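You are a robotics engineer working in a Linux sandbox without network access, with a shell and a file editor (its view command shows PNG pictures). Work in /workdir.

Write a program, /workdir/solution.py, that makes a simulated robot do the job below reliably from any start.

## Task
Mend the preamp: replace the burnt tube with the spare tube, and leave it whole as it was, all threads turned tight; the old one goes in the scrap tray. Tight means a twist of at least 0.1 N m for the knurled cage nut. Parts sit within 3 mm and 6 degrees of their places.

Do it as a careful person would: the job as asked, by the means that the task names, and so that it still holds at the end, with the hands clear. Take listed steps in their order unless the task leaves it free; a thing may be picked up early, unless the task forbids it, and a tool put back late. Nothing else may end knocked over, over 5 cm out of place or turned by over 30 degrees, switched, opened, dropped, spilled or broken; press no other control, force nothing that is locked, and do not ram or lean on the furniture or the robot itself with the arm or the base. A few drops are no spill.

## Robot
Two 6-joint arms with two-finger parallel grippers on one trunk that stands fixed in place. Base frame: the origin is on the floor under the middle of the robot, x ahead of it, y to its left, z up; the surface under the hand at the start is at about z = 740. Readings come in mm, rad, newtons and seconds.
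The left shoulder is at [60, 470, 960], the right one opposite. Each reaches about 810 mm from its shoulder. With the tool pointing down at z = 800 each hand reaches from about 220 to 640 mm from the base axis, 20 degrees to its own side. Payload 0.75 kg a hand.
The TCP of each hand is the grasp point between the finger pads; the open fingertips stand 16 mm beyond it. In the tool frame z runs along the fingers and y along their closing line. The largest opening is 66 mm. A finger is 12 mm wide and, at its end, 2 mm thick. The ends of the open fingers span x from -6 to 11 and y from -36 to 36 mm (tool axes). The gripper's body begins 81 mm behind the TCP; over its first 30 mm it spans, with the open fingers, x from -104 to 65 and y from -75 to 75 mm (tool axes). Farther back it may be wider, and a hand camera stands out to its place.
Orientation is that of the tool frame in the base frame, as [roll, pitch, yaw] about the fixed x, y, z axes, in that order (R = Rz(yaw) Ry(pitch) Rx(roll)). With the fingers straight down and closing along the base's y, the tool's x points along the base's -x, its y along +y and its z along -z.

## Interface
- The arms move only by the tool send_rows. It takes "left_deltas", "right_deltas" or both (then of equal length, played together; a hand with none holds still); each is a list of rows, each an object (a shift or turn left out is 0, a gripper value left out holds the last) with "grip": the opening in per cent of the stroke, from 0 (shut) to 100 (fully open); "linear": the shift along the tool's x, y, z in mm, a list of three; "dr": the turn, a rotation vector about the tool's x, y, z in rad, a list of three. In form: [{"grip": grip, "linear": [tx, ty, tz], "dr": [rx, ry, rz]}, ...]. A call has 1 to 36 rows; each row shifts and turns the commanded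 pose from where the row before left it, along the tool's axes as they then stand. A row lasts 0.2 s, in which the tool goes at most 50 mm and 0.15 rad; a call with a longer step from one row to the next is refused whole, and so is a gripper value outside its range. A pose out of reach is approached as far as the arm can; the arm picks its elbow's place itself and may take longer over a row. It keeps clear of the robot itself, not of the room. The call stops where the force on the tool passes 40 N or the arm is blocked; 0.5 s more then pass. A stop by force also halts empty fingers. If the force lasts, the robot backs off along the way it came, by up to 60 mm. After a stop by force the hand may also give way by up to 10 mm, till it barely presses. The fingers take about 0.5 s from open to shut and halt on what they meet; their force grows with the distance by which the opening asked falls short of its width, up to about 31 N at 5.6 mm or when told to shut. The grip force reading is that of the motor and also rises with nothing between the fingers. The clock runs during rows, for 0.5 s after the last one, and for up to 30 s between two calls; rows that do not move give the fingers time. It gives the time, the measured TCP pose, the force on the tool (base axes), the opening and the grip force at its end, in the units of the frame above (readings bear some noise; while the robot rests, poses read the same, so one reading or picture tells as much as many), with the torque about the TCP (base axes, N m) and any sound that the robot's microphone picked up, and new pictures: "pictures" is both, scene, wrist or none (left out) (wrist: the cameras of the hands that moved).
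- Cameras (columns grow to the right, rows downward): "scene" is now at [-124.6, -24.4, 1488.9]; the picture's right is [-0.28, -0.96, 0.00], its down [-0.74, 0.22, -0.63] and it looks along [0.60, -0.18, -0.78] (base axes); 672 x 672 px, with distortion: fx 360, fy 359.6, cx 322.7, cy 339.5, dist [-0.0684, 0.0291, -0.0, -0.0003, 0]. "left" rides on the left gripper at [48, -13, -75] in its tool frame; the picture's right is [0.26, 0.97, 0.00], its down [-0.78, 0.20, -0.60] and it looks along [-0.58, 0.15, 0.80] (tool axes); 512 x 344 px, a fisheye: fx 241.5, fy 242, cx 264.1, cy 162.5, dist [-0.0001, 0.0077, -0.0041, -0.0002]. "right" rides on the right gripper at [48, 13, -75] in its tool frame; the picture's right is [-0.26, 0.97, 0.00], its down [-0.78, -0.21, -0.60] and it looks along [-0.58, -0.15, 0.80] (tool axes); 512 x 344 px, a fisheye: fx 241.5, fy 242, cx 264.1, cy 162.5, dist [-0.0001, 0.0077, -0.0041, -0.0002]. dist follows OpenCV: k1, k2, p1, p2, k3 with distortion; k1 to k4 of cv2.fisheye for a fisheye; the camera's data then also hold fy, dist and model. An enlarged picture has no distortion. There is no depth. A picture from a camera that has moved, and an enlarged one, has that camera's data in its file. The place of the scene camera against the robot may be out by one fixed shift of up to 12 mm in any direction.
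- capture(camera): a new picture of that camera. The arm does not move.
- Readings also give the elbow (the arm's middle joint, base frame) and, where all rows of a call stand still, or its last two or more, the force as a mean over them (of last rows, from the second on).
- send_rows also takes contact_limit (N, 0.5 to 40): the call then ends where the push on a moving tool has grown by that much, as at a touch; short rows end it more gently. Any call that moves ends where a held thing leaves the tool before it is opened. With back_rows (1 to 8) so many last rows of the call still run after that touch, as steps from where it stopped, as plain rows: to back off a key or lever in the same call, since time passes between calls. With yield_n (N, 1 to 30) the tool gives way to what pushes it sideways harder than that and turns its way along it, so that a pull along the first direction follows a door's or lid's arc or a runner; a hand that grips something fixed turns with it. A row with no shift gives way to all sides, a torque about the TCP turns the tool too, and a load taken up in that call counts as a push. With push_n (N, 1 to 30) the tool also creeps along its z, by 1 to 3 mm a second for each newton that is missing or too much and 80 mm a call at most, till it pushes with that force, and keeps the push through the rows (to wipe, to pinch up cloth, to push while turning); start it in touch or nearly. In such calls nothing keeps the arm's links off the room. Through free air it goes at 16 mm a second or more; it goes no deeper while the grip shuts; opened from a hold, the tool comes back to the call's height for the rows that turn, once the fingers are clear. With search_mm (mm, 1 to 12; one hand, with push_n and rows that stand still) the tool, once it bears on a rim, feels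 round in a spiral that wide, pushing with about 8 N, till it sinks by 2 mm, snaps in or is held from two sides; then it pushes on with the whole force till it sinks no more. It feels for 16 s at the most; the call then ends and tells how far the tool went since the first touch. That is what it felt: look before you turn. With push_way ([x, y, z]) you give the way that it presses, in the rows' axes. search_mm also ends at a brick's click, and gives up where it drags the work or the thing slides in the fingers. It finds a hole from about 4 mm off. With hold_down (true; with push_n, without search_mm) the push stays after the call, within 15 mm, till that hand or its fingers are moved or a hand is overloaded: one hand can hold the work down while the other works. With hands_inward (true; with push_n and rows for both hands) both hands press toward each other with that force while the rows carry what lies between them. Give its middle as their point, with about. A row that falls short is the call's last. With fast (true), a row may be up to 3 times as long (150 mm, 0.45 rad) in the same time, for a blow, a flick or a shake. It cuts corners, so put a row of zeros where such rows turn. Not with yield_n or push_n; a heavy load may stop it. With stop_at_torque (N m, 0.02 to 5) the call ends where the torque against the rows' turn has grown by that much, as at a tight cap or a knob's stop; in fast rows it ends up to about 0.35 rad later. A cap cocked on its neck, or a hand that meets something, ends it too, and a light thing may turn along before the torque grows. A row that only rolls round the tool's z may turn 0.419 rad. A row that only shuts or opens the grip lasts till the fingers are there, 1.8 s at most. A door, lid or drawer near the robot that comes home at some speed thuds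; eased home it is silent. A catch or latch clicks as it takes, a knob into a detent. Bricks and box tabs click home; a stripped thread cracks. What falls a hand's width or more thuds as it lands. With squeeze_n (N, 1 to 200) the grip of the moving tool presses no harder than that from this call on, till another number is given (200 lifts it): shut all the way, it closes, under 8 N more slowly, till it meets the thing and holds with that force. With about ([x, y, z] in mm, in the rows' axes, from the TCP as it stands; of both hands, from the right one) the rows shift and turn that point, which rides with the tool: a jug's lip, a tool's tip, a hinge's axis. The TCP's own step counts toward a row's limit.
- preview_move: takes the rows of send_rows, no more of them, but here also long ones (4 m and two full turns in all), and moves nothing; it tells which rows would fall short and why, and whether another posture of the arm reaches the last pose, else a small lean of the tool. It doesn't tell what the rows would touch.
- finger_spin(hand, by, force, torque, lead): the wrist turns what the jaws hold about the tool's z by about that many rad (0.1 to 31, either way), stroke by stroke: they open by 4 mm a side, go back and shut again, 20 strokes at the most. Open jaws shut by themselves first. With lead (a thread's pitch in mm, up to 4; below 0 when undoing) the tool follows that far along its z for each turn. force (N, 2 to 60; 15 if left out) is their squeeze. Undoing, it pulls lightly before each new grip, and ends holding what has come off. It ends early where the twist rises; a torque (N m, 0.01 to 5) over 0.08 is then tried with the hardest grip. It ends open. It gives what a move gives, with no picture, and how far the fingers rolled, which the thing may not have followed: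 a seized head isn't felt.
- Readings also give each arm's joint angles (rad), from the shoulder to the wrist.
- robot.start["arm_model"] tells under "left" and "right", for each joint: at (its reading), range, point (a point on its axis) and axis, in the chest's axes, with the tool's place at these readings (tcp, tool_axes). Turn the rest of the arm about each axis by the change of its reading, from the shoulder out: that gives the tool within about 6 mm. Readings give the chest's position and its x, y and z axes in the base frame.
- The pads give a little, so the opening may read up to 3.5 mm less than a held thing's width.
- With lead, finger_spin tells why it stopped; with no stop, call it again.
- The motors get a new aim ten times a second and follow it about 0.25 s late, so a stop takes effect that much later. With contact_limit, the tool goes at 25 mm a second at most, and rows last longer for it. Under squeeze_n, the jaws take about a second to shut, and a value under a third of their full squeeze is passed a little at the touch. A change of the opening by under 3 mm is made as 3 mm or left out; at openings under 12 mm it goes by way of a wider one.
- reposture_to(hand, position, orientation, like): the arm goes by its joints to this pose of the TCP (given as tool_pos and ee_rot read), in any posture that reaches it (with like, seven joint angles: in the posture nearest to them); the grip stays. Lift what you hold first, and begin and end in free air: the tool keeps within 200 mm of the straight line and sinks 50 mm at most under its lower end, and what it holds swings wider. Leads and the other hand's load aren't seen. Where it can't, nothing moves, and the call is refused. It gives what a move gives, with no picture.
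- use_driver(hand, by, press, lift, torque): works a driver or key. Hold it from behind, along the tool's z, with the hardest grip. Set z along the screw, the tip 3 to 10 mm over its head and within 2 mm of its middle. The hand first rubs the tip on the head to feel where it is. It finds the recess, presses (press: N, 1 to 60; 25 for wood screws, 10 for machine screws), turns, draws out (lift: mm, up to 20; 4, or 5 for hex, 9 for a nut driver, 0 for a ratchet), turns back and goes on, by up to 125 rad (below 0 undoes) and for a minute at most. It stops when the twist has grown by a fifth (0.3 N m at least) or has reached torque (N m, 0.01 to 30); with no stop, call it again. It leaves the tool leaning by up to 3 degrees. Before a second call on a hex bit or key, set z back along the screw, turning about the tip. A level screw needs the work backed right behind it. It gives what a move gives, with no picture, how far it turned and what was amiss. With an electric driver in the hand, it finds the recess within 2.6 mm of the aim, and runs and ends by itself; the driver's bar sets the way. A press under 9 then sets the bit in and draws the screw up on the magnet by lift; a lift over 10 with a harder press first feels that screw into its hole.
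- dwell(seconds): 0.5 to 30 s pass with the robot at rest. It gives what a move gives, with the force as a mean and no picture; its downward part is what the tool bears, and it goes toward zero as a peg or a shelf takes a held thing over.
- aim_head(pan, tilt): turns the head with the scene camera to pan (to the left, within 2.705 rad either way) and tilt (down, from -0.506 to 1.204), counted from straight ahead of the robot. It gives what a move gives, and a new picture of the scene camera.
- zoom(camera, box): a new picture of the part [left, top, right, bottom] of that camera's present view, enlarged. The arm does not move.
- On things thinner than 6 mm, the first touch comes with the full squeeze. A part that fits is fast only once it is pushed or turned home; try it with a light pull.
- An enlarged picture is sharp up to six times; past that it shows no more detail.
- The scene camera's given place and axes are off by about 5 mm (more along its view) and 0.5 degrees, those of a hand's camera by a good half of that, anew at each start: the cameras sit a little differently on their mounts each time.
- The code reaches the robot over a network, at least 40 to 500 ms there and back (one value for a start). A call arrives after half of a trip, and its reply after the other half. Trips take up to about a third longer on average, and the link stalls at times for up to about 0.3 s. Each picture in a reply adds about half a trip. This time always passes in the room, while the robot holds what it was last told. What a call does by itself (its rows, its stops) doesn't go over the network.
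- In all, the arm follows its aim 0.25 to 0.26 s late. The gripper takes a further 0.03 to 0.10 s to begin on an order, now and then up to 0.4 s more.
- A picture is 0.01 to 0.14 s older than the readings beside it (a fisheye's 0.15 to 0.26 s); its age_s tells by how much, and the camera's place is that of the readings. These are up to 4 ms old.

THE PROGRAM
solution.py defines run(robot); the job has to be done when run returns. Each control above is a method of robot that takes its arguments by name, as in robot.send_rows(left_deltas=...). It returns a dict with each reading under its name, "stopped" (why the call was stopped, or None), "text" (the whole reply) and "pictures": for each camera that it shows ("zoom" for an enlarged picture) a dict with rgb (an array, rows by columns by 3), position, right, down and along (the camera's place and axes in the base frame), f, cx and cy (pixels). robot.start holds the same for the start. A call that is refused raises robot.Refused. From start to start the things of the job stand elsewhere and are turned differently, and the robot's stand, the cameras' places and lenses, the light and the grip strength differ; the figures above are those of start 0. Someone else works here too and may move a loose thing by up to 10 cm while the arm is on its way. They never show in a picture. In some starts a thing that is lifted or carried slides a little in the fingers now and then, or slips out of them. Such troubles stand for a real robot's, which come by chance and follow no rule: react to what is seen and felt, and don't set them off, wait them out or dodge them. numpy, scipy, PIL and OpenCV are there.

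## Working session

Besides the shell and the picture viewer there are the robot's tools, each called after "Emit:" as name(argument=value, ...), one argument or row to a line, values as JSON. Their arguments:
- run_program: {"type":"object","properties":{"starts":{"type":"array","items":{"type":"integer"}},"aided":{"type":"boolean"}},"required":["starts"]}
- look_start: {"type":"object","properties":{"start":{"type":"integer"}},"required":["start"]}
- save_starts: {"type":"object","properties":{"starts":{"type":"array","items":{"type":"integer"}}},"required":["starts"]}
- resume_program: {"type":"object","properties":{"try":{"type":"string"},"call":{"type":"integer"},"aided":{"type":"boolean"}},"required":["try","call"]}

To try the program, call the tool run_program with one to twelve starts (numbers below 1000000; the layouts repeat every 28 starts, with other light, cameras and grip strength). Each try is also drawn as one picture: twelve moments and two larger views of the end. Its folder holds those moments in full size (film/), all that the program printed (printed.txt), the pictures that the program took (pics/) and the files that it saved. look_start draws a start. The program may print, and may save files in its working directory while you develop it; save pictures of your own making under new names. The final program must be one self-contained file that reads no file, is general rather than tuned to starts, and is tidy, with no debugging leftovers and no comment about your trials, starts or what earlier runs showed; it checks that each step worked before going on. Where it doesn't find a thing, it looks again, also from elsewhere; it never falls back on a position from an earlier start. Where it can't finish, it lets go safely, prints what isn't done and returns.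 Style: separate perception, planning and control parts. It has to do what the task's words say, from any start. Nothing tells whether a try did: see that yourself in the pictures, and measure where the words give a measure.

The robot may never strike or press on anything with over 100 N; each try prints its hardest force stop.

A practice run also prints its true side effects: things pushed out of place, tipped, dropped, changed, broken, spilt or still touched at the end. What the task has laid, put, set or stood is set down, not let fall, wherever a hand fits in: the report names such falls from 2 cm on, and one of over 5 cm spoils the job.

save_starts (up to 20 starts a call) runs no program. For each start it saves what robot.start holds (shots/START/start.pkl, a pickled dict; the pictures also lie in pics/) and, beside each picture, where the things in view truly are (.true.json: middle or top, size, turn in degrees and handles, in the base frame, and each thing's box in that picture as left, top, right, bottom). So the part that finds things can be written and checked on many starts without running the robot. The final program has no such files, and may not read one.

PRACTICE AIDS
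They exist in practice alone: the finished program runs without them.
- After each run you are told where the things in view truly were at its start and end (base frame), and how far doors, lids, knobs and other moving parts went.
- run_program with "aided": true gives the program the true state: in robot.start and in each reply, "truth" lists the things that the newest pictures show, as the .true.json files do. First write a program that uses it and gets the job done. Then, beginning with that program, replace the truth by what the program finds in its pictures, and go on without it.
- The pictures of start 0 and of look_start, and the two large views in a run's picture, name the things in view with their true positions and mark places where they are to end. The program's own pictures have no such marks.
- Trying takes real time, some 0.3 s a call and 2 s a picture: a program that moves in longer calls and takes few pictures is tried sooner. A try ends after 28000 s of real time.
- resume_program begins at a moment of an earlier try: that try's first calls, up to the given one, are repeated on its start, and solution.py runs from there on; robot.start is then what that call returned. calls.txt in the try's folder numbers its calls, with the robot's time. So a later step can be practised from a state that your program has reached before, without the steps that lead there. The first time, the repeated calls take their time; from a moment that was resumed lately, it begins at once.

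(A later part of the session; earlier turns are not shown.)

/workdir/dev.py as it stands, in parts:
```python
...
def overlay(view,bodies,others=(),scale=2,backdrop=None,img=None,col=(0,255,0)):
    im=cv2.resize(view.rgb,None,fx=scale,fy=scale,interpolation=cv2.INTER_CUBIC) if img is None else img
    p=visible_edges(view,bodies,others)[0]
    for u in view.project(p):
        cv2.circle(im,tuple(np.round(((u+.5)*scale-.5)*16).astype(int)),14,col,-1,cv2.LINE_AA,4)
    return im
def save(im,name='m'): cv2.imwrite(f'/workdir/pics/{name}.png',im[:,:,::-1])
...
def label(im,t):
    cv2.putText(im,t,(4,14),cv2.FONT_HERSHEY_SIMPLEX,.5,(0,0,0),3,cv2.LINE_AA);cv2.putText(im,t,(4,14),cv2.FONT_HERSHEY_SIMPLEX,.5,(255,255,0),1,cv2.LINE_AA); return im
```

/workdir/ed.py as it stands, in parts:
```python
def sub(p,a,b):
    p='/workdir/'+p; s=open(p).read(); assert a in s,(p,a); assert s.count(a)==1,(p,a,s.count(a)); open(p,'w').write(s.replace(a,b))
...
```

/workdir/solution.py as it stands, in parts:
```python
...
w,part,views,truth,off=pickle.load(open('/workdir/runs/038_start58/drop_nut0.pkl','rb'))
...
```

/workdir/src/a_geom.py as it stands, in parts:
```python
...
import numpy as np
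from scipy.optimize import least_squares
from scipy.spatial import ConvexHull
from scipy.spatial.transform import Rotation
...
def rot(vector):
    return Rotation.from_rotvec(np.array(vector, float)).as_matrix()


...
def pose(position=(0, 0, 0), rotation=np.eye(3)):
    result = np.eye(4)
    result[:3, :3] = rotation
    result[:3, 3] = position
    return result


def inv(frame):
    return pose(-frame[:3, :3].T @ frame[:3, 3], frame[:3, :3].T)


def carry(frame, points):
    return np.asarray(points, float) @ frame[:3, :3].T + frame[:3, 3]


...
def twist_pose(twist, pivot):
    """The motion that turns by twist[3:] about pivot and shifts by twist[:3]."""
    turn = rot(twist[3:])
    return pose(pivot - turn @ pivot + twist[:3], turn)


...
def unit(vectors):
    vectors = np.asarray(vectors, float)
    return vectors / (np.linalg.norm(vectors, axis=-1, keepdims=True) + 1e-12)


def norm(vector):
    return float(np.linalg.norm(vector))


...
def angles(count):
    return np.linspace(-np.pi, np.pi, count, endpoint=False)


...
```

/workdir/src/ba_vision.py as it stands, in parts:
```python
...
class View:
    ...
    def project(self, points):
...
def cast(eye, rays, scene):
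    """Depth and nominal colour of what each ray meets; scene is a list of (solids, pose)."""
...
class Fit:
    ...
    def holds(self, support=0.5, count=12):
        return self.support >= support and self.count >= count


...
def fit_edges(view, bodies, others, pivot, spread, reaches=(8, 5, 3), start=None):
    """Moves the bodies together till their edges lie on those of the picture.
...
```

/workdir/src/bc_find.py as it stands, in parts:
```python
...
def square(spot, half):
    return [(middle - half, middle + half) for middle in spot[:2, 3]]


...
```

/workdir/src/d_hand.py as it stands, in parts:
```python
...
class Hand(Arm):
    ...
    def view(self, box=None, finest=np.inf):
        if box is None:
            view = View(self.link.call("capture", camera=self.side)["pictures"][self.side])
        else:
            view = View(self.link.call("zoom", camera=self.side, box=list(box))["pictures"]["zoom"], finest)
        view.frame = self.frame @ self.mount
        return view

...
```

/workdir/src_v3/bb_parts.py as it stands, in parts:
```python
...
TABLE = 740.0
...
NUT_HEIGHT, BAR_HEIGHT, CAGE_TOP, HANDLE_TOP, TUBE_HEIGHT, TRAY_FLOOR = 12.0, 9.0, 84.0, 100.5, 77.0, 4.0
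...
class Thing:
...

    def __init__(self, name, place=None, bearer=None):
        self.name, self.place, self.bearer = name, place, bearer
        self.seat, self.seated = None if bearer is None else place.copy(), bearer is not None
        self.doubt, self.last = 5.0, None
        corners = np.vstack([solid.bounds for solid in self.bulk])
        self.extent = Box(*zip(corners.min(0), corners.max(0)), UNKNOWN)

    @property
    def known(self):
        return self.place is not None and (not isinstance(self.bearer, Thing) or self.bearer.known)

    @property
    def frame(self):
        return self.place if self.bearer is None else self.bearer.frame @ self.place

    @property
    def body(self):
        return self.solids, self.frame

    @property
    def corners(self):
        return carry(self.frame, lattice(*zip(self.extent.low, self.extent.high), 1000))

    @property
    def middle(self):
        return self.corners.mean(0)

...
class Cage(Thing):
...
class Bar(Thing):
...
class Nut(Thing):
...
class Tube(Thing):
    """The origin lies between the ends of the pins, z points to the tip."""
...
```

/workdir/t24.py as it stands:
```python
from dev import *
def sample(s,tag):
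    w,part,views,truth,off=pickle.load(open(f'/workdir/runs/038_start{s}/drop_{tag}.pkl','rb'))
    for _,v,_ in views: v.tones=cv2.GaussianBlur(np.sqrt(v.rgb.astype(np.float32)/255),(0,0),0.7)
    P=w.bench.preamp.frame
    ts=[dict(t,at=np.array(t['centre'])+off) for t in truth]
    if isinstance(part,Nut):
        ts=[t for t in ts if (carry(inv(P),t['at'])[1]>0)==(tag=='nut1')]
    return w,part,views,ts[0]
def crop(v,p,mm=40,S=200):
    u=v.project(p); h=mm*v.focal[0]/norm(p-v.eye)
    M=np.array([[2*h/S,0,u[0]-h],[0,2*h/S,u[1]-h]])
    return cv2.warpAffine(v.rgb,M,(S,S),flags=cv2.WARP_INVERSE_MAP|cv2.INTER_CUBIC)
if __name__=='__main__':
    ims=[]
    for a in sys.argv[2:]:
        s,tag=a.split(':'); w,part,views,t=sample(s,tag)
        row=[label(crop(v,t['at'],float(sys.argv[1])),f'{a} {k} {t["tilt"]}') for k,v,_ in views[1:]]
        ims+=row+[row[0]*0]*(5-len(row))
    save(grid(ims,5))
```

View /workdir/pics/m.png

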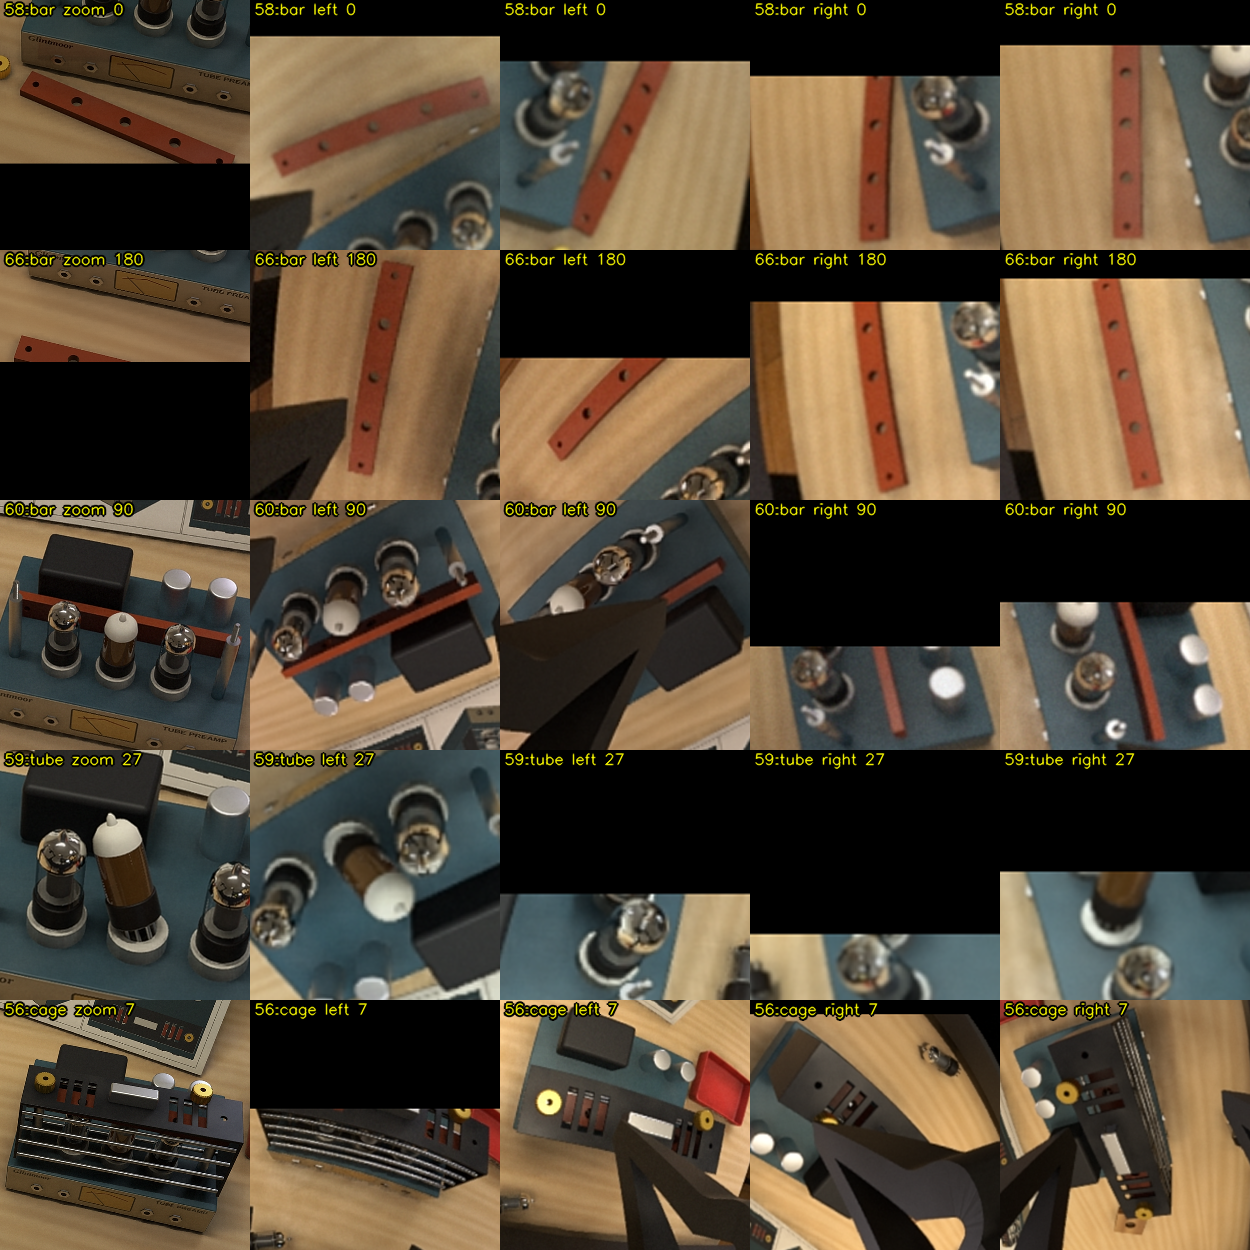

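```bash
cd /workdir && cp -r src src_v4 && cat > src/bd_fallen.py <<'E'


# ======================================================================
# Perception: a part that has fallen and may lie in any way
# ======================================================================

FALL_RANGE, VOXEL = 170.0, 4.0


class Sighting(Shades):
    """A picture with the bodies that are known to stand in it; covers spoil all that is in line with them."""

    def __init__(self, view, covers, bodies):
        super().__init__(view, covers)
        self.others = [*covers, *bodies]
        depth = np.minimum(cast(view.eye, self.rays, bodies)[0], 5000).reshape(self.pixels.shape[:2])
        self.depth = cv2.resize(depth.astype(np.float32), (view.width, view.height), interpolation=cv2.INTER_NEAREST)

    def in_front(self, shade, points):
        """The shade where the points show, and one half where they are hidden."""
        depth = self.view.sample(self.view.project(points), self.depth)
        return np.where(np.linalg.norm(points - self.view.eye, axis=-1) < depth, self.at(shade, points), 0.5)


def colour_guesses(part, sightings, point, count=3):
    """Poses of a nut or the bar round a point, where all pictures show its colour."""
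    lines = [np.arange(low, high, VOXEL) for low, high in (*square(pose(point), FALL_RANGE), (TABLE + 3, TABLE + 175))]
    grid = np.stack(np.meshgrid(*lines, indexing="ij"), -1)
    columns = grid.reshape(-1, len(lines[2]), 3)
    scores = np.prod([sighting.in_front(part.shade, columns) for sighting in sightings], axis=0).reshape(grid.shape[:3])
    half, random = part.extent.high[1] - 3, np.random.default_rng(0)
    first, second = random.choice(grid.reshape(-1, 3)[np.argsort(-scores, axis=None)[:1500]], (2, 40000))
    axes = unit(second - first + random.normal(0, 1, first.shape))
    middles = first + axes * random.uniform(-half, half, (len(first), 1))
    cores = middles[:, None] + np.linspace(-half, half, 15)[:, None] * axes[:, None]
    merits = map_coordinates(scores, np.moveaxis((cores - grid[0, 0, 0]) / VOXEL, -1, 0), order=1).mean(1)
    frames = []
    for _ in range(count):
        best = np.argsort(-merits)[:20]
        middle, axis = middles[best[0]], axes[best[0]]
        if isinstance(part, Nut):
            turns = [rot(Z * yaw) @ rot(Y * tilt) for yaw in angles(8) for tilt in (0.6, np.pi / 2)] + [np.eye(3)]
        else:
            level = unit(np.cross(axis, Z))
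            turns = [np.c_[level, axis, np.cross(level, axis)] @ rot(Y * tilt) for tilt in angles(8)[2:7] ]
        frames += [pose(middle, turn) @ pose(-part.centre) for turn in turns]
        merits[np.linalg.norm(middles - middle, axis=1) < 14] = 0
    return frames


def seat_guesses(part, seat):
    """Poses in which the cage or a tube may have come to rest on its seat or over it."""
    if isinstance(part, Cage):
        return [twist_pose(np.r_[Z * lift, seat[:3, :3] @ (pitch, roll, 0)], carry(seat, CAGE_TOP * Z)) @ seat
                for lift in (0, 10, 22) for pitch in (-0.08, 0, 0.08) for roll in (-0.12, 0, 0.12)]
    leaning = [rot(Z * yaw) @ rot(Y * tilt) for yaw in angles(10) for tilt in (0.25, 0.5)]
    return [seat @ pose(4 * Z, turn) for turn in (np.eye(3), *leaning)]


def fit_loose(part, frame, sightings, spread):
    """The pose near frame that suits the pictures, taken in turn, and how it lies on each."""
    doubt, fits = np.diag(np.square(spread)), []
    for sighting in sightings:
        doubt = doubt + np.diag([1.0, 1, 1, 0, 0, 0])
        fits.append(fit_edges(sighting.view, [(part.solids, frame)], sighting.others, carry(frame, part.centre), doubt, (10, 6, 4, 3)))
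        if fits[-1].holds(0.3):
            frame, doubt = fits[-1].motion @ frame, fits[-1].covariance
    return frame, fits


def pose_of_fallen(part, guesses, sightings):
    """The pose that the pictures bear out best, or None where two of them do not."""
    spread = np.r_[3, 3, 3, np.full(3, part.play)]
    for keep in (4, 1):
        found = sorted((fit_loose(part, frame, sightings, spread) for frame in guesses),
                       key=lambda each: -sum(fit.merit * fit.support for fit in each[1]))[:keep]
        guesses = [frame for frame, _ in found]
    return found[0]
E
python - <<'E'
from ed import *
sub('src/a_geom.py','from scipy.optimize import least_squares\n','from scipy.ndimage import map_coordinates\n')
sub('src/bb_parts.py','''    @property
    def middle(self):
        return self.corners.mean(0)
''','''    @property
    def centre(self):
        return self.extent.bounds.mean(0)

    @property
    def middle(self):
        return carry(self.frame, self.centre)

    @property
    def shade(self):
        return self.marks[0][0] if self.marks else None
''')
E
grep -n least_squares src/*.py
cat > t32.py <<'E'
from t24 import *
import time
from multiprocessing import Pool
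Nut.play=0.25; Bar.play=0.12; Cage.play=0.06; Tube.play=0.15
def one(a):
    s,tag=a; w,part,views,t=sample(s,tag); b=w.bench; P=b.preamp.frame
    loc=carry(inv(P),t['at'])
    if isinstance(part,Tube) and loc[2]<30: return None
    t0=time.time()
    things=b.things(part); same=[(o.bulk,o.frame) for o in things if o.shade==part.shade and isinstance(part,(Nut,Bar))]
    S=[Sighting(v,[*cov,*same],[o.body for o in things]) for k,v,cov in views[1:]]
    seat=P@part.seat
    g=colour_guesses(part,S,seat[:3,3]) if isinstance(part,(Nut,Bar)) else seat_guesses(part,seat)
    t1=time.time()
    f,fits=pose_of_fallen(part,g,S)
    c=carry(f,part.centre); tilt=np.degrees(np.arccos(min(1,abs(f[2,2]))))
    txt=f"{s}:{tag} true {loc.round()} tilt {t['tilt']} | err {(c-t['at']).round(1)} tilt {tilt:.0f} guess {(carry(g[0],part.centre)-t['at']).round()} "+' '.join(f'{x.support:.2f}/{x.count}' for x in fits)+f' {t1-t0:.0f}+{time.time()-t1:.0f}s'
    mm=35 if isinstance(part,Nut) else 70 if isinstance(part,Tube) else 130
    ims=[]
    for x in S:
        v=copy.copy(x.view); v.rgb=overlay(v,[(part.solids,f)],x.others,1); ims.append(label(crop(v,t['at'],mm,160),f'{s}:{tag}'))
    return txt,ims+[ims[0]*0]*(5-len(ims))
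if __name__=='__main__':
    A=[a.split(':') for a in sys.argv[1:]] or [(f.split('start')[1][:2],f.split('drop_')[1][:-4]) for f in sorted(glob.glob('runs/038_*/drop_*.pkl'),key=lambda f:f.split('drop_')[1][:3]+f)]
    R=[r for r in Pool(os.cpu_count()).map(one,A,1) if r]
    for t,_ in R: print(t)
    save(grid([i for _,ims in R for i in ims],10))
E
nproc; OMP_NUM_THREADS=1 timeout 570 python t32.py
```

```text
2
58:bar true [-82.   3.   4.] tilt 0 | err [ 1.4  0.  -0.6] tilt 7 guess [-10. -24.   3.] 0.87/237 0.73/266 0.77/241 0.88/146 0.83/262 1+3s
59:bar true [  0.  -0. 128.] tilt 0 | err [ 0.7  0.4 -0. ] tilt 2 guess [ 8.  2. -2.] 0.67/232 0.76/182 0.77/64 0.73/52 0.73/67 1+2s
60:bar true [46.  1. 62.] tilt 90 | err [ 0.6 -0.6  5.9] tilt 83 guess [-1. -2.  7.] 0.66/129 0.47/175 0.69/20 0.69/47 0.76/77 1+3s
62:bar true [ -0.  -1. 128.] tilt 0 | err [ 0.9 -0.2  0.3] tilt 1 guess [2. 0. 1.] 0.65/243 0.77/72 0.71/44 0.74/61 0.78/184 1+2s
64:bar true [  0.  -0. 128.] tilt 0 | err [ 1.8  1.9 -1. ] tilt 1 guess [ 9.  3. -3.] 0.71/257 0.71/182 0.64/198 0.75/47 0.80/75 1+2s
66:bar true [-119.   -2.    4.] tilt 180 | err [-0.4 -0.5 -0.2] tilt 9 guess [9. 8. 7.] 0.91/79 0.86/272 0.89/180 0.88/178 0.87/292 1+3s
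56:cage true [ -2.   1. 111.] tilt 7 | err [ 0.1 -0.3  2.2] tilt 6 guess [ 6. -4. -9.] 0.67/445 0.63/178 0.61/398 0.44/182 0.46/329 0+9s
57:cage true [ -2.   2. 112.] tilt 3 | err [ 0.5 -1.4  0.9] tilt 3 guess [  6.  -4. -10.] 0.68/410 0.59/346 0.46/258 0.52/384 0.47/133 0+9s
58:cage true [  1.   1. 101.] tilt 0 | err [ 0.5  0.1 -0.5] tilt 2 guess [ 3. -4.  1.] 0.82/475 0.78/384 0.79/149 0.67/119 0.52/140 0+7s
59:cage true [ -0.  -0. 101.] tilt 0 | err [ 1.  -0.1  0.3] tilt 1 guess [ 4. -3.  1.] 0.85/439 0.78/403 0.80/138 0.75/126 0.55/146 0+7s
60:cage true [  1.  -0. 101.] tilt 0 | err [-0.8 -0.1  1.3] tilt 2 guess [ 3. -3.  1.] 0.85/469 0.78/360 0.69/189 0.65/416 0.51/147 0+9s
62:cage true [ -0.   1. 101.] tilt 0 | err [0.4 0.3 1.2] tilt 1 guess [ 4. -4.  1.] 0.80/493 0.39/124 0.64/131 0.75/141 0.69/371 0+7s
63:cage true [ -2.  -2. 112.] tilt 8 | err [0.9 0.3 1.8] tilt 7 guess [  6.  -1. -10.] 0.70/438 0.56/305 0.65/297 0.57/346 0.67/183 0+9s
64:cage true [  0.   0. 101.] tilt 0 | err [1.4 2.7 0. ] tilt 0 guess [ 4. -3.  1.] 0.82/524 0.78/393 0.77/276 0.82/121 0.68/157 0+8s
66:cage true [ -4.   0. 111.] tilt 6 | err [ 0.7 -1.6  1.6] tilt 6 guess [ 9. -3. -9.] 0.70/459 0.55/345 0.48/189 0.54/109 0.38/143 0+8s
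56:nut0 true [ 22. -67. 141.] tilt 180 | err [-0.7 -0.2  4.3] tilt 4 guess [ 0. -6. -2.] 0.72/56 0.78/38 0.68/49 0.82/15 0.67/47 1+5s
56:nut1 true [  0.  88. 146.] tilt 0 | err [  20.9 -155.2   -2.5] tilt 3 guess [  19. -162.   -4.] 0.71/56 0.70/19 0.70/49 0.96/9 0.71/47 1+4s
57:nut0 true [  1. -87. 146.] tilt 0 | err [ 1.  -0.5 -2.1] tilt 4 guess [ 13.   1. -17.] 0.60/47 0.15/50 0.00/0 0.83/53 0.75/38 1+3s
57:nut1 true [ -1.  92. 146.] tilt 0 | err [-0.2 -4.   3.2] tilt 2 guess [-5. -5.  7.] 0.90/58 0.64/48 0.89/49 0.77/47 0.00/0 1+4s
58:nut0 true [ 15. -61. 141.] tilt 180 | err [ 0.3 -0.8  2.8] tilt 2 guess [-2. -5.  5.] 0.82/55 0.74/48 0.00/0 0.88/11 0.75/48 1+4s
58:nut1 true [ 11.  87. 145.] tilt 90 | err [   0.4 -147.7   -1.1] tilt 0 guess [   1. -152.   -3.] 0.81/56 0.68/49 0.00/0 0.88/11 0.80/48 1+4s
59:nut0 true [ 13. -76. 145.] tilt 90 | err [1.  0.5 1.1] tilt 86 guess [-3. -2.  6.] 0.78/52 0.83/31 0.00/0 0.96/32 0.59/26 1+4s
59:nut1 true [ 17.  75. 145.] tilt 90 | err [  -3.9 -150.2    1.6] tilt 86 guess [  -6. -150.    4.] 0.79/53 0.81/28 0.00/0 0.96/32 0.65/24 1+4s
60:nut0 true [ 26. -60. 141.] tilt 180 | err [1.3 0.6 0.5] tilt 3 guess [-0. -6.  1.] 0.77/58 0.83/48 0.00/0 0.84/7 0.66/49 1+4s
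60:nut1 true [ 15.  61. 141.] tilt 180 | err [  10.2 -120.5    1.6] tilt 2 guess [-4.  2.  4.] 0.77/58 0.79/50 0.00/0 0.68/48 0.74/49 1+4s
62:nut0 true [ 10. -82. 145.] tilt 90 | err [-0.5 -0.8 -2.3] tilt 84 guess [ 0.  4. -2.] 0.52/59 0.00/0 0.00/0 0.97/30 0.23/37 1+3s
62:nut1 true [  7.  70. 145.] tilt 92 | err [-0.4  0.9  1.5] tilt 89 guess [-1. -2.  4.] 0.79/42 0.62/24 0.97/32 0.00/0 0.94/32 1+4s
63:nut0 true [ 21. -66. 141.] tilt 180 | err [ 0.1 -0.9  3.5] tilt 3 guess [ 1. -0.  3.] 0.73/58 0.80/49 0.73/49 0.74/50 0.00/0 1+4s
63:nut1 true [ -1.  88. 146.] tilt 0 | err [0.9 1.  1.8] tilt 1 guess [  19. -162.   -7.] 0.94/63 0.82/49 0.86/56 0.73/48 0.81/49 1+4s
64:nut0 true [  19. -140.   10.] tilt 90 | err [ 1.6 -0.4  2.2] tilt 90 guess [ 5. -2. -2.] 0.75/58 0.00/0 0.00/0 0.80/48 0.00/0 1+3s
64:nut1 true [  9.  89. 146.] tilt 33 | err [-1.1 -0.1 -0.1] tilt 33 guess [-2.  1. -2.] 0.93/41 0.85/31 0.72/48 0.00/0 0.00/0 1+3s
65:nut0 true [  33. -205.    6.] tilt 180 | err [1.2 1.3 7.7] tilt 2 guess [-4.  2.  9.] 0.00/0 0.00/0 0.00/0 0.85/51 0.74/23 1+2s
65:nut1 true [ 11.  80. 145.] tilt 90 | err [-1.3  1.2 -0.4] tilt 88 guess [1. 1. 3.] 0.77/55 0.64/37 0.65/25 0.00/0 0.00/0 1+3s
66:nut0 true [ 23. -62. 141.] tilt 180 | err [ 0.4 -0.2  1.4] tilt 4 guess [-1. -4.  6.] 0.79/59 0.80/48 0.00/0 0.88/11 0.70/46 1+4s
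66:nut1 true [47. 62. 56.] tilt 0 | err [ -25.7 -123.8   87.1] tilt 4 guess [ -28. -128.   88.] 0.72/58 0.82/47 0.00/0 0.97/10 0.73/45 1+4s
67:nut0 true [ 21. -64. 141.] tilt 180 | err [ 2.4  1.1 -1.9] tilt 4 guess [-3.  1.  1.] 0.66/53 0.68/45 0.00/0 0.82/28 0.70/46 1+4s
59:tube true [10. 13. 93.] tilt 27 | err [ 0.9 -0.2  0.7] tilt 30 guess [-10. -13.   2.] 0.65/76 0.73/65 0.00/0 0.00/0 0.64/39 0+2s
60:tube true [-2. 11. 94.] tilt 20 | err [0.5 1.  0.8] tilt 20 guess [  2. -11.   0.] 0.69/80 0.75/45 0.92/15 0.00/0 0.70/40 0+2s
64:tube true [ 1. -0. 91.] tilt 0 | err [0.2 2.2 4. ] tilt 1 guess [-1.  0.  4.] 0.79/91 0.72/61 0.89/32 0.00/0 0.93/45 0+2s
```

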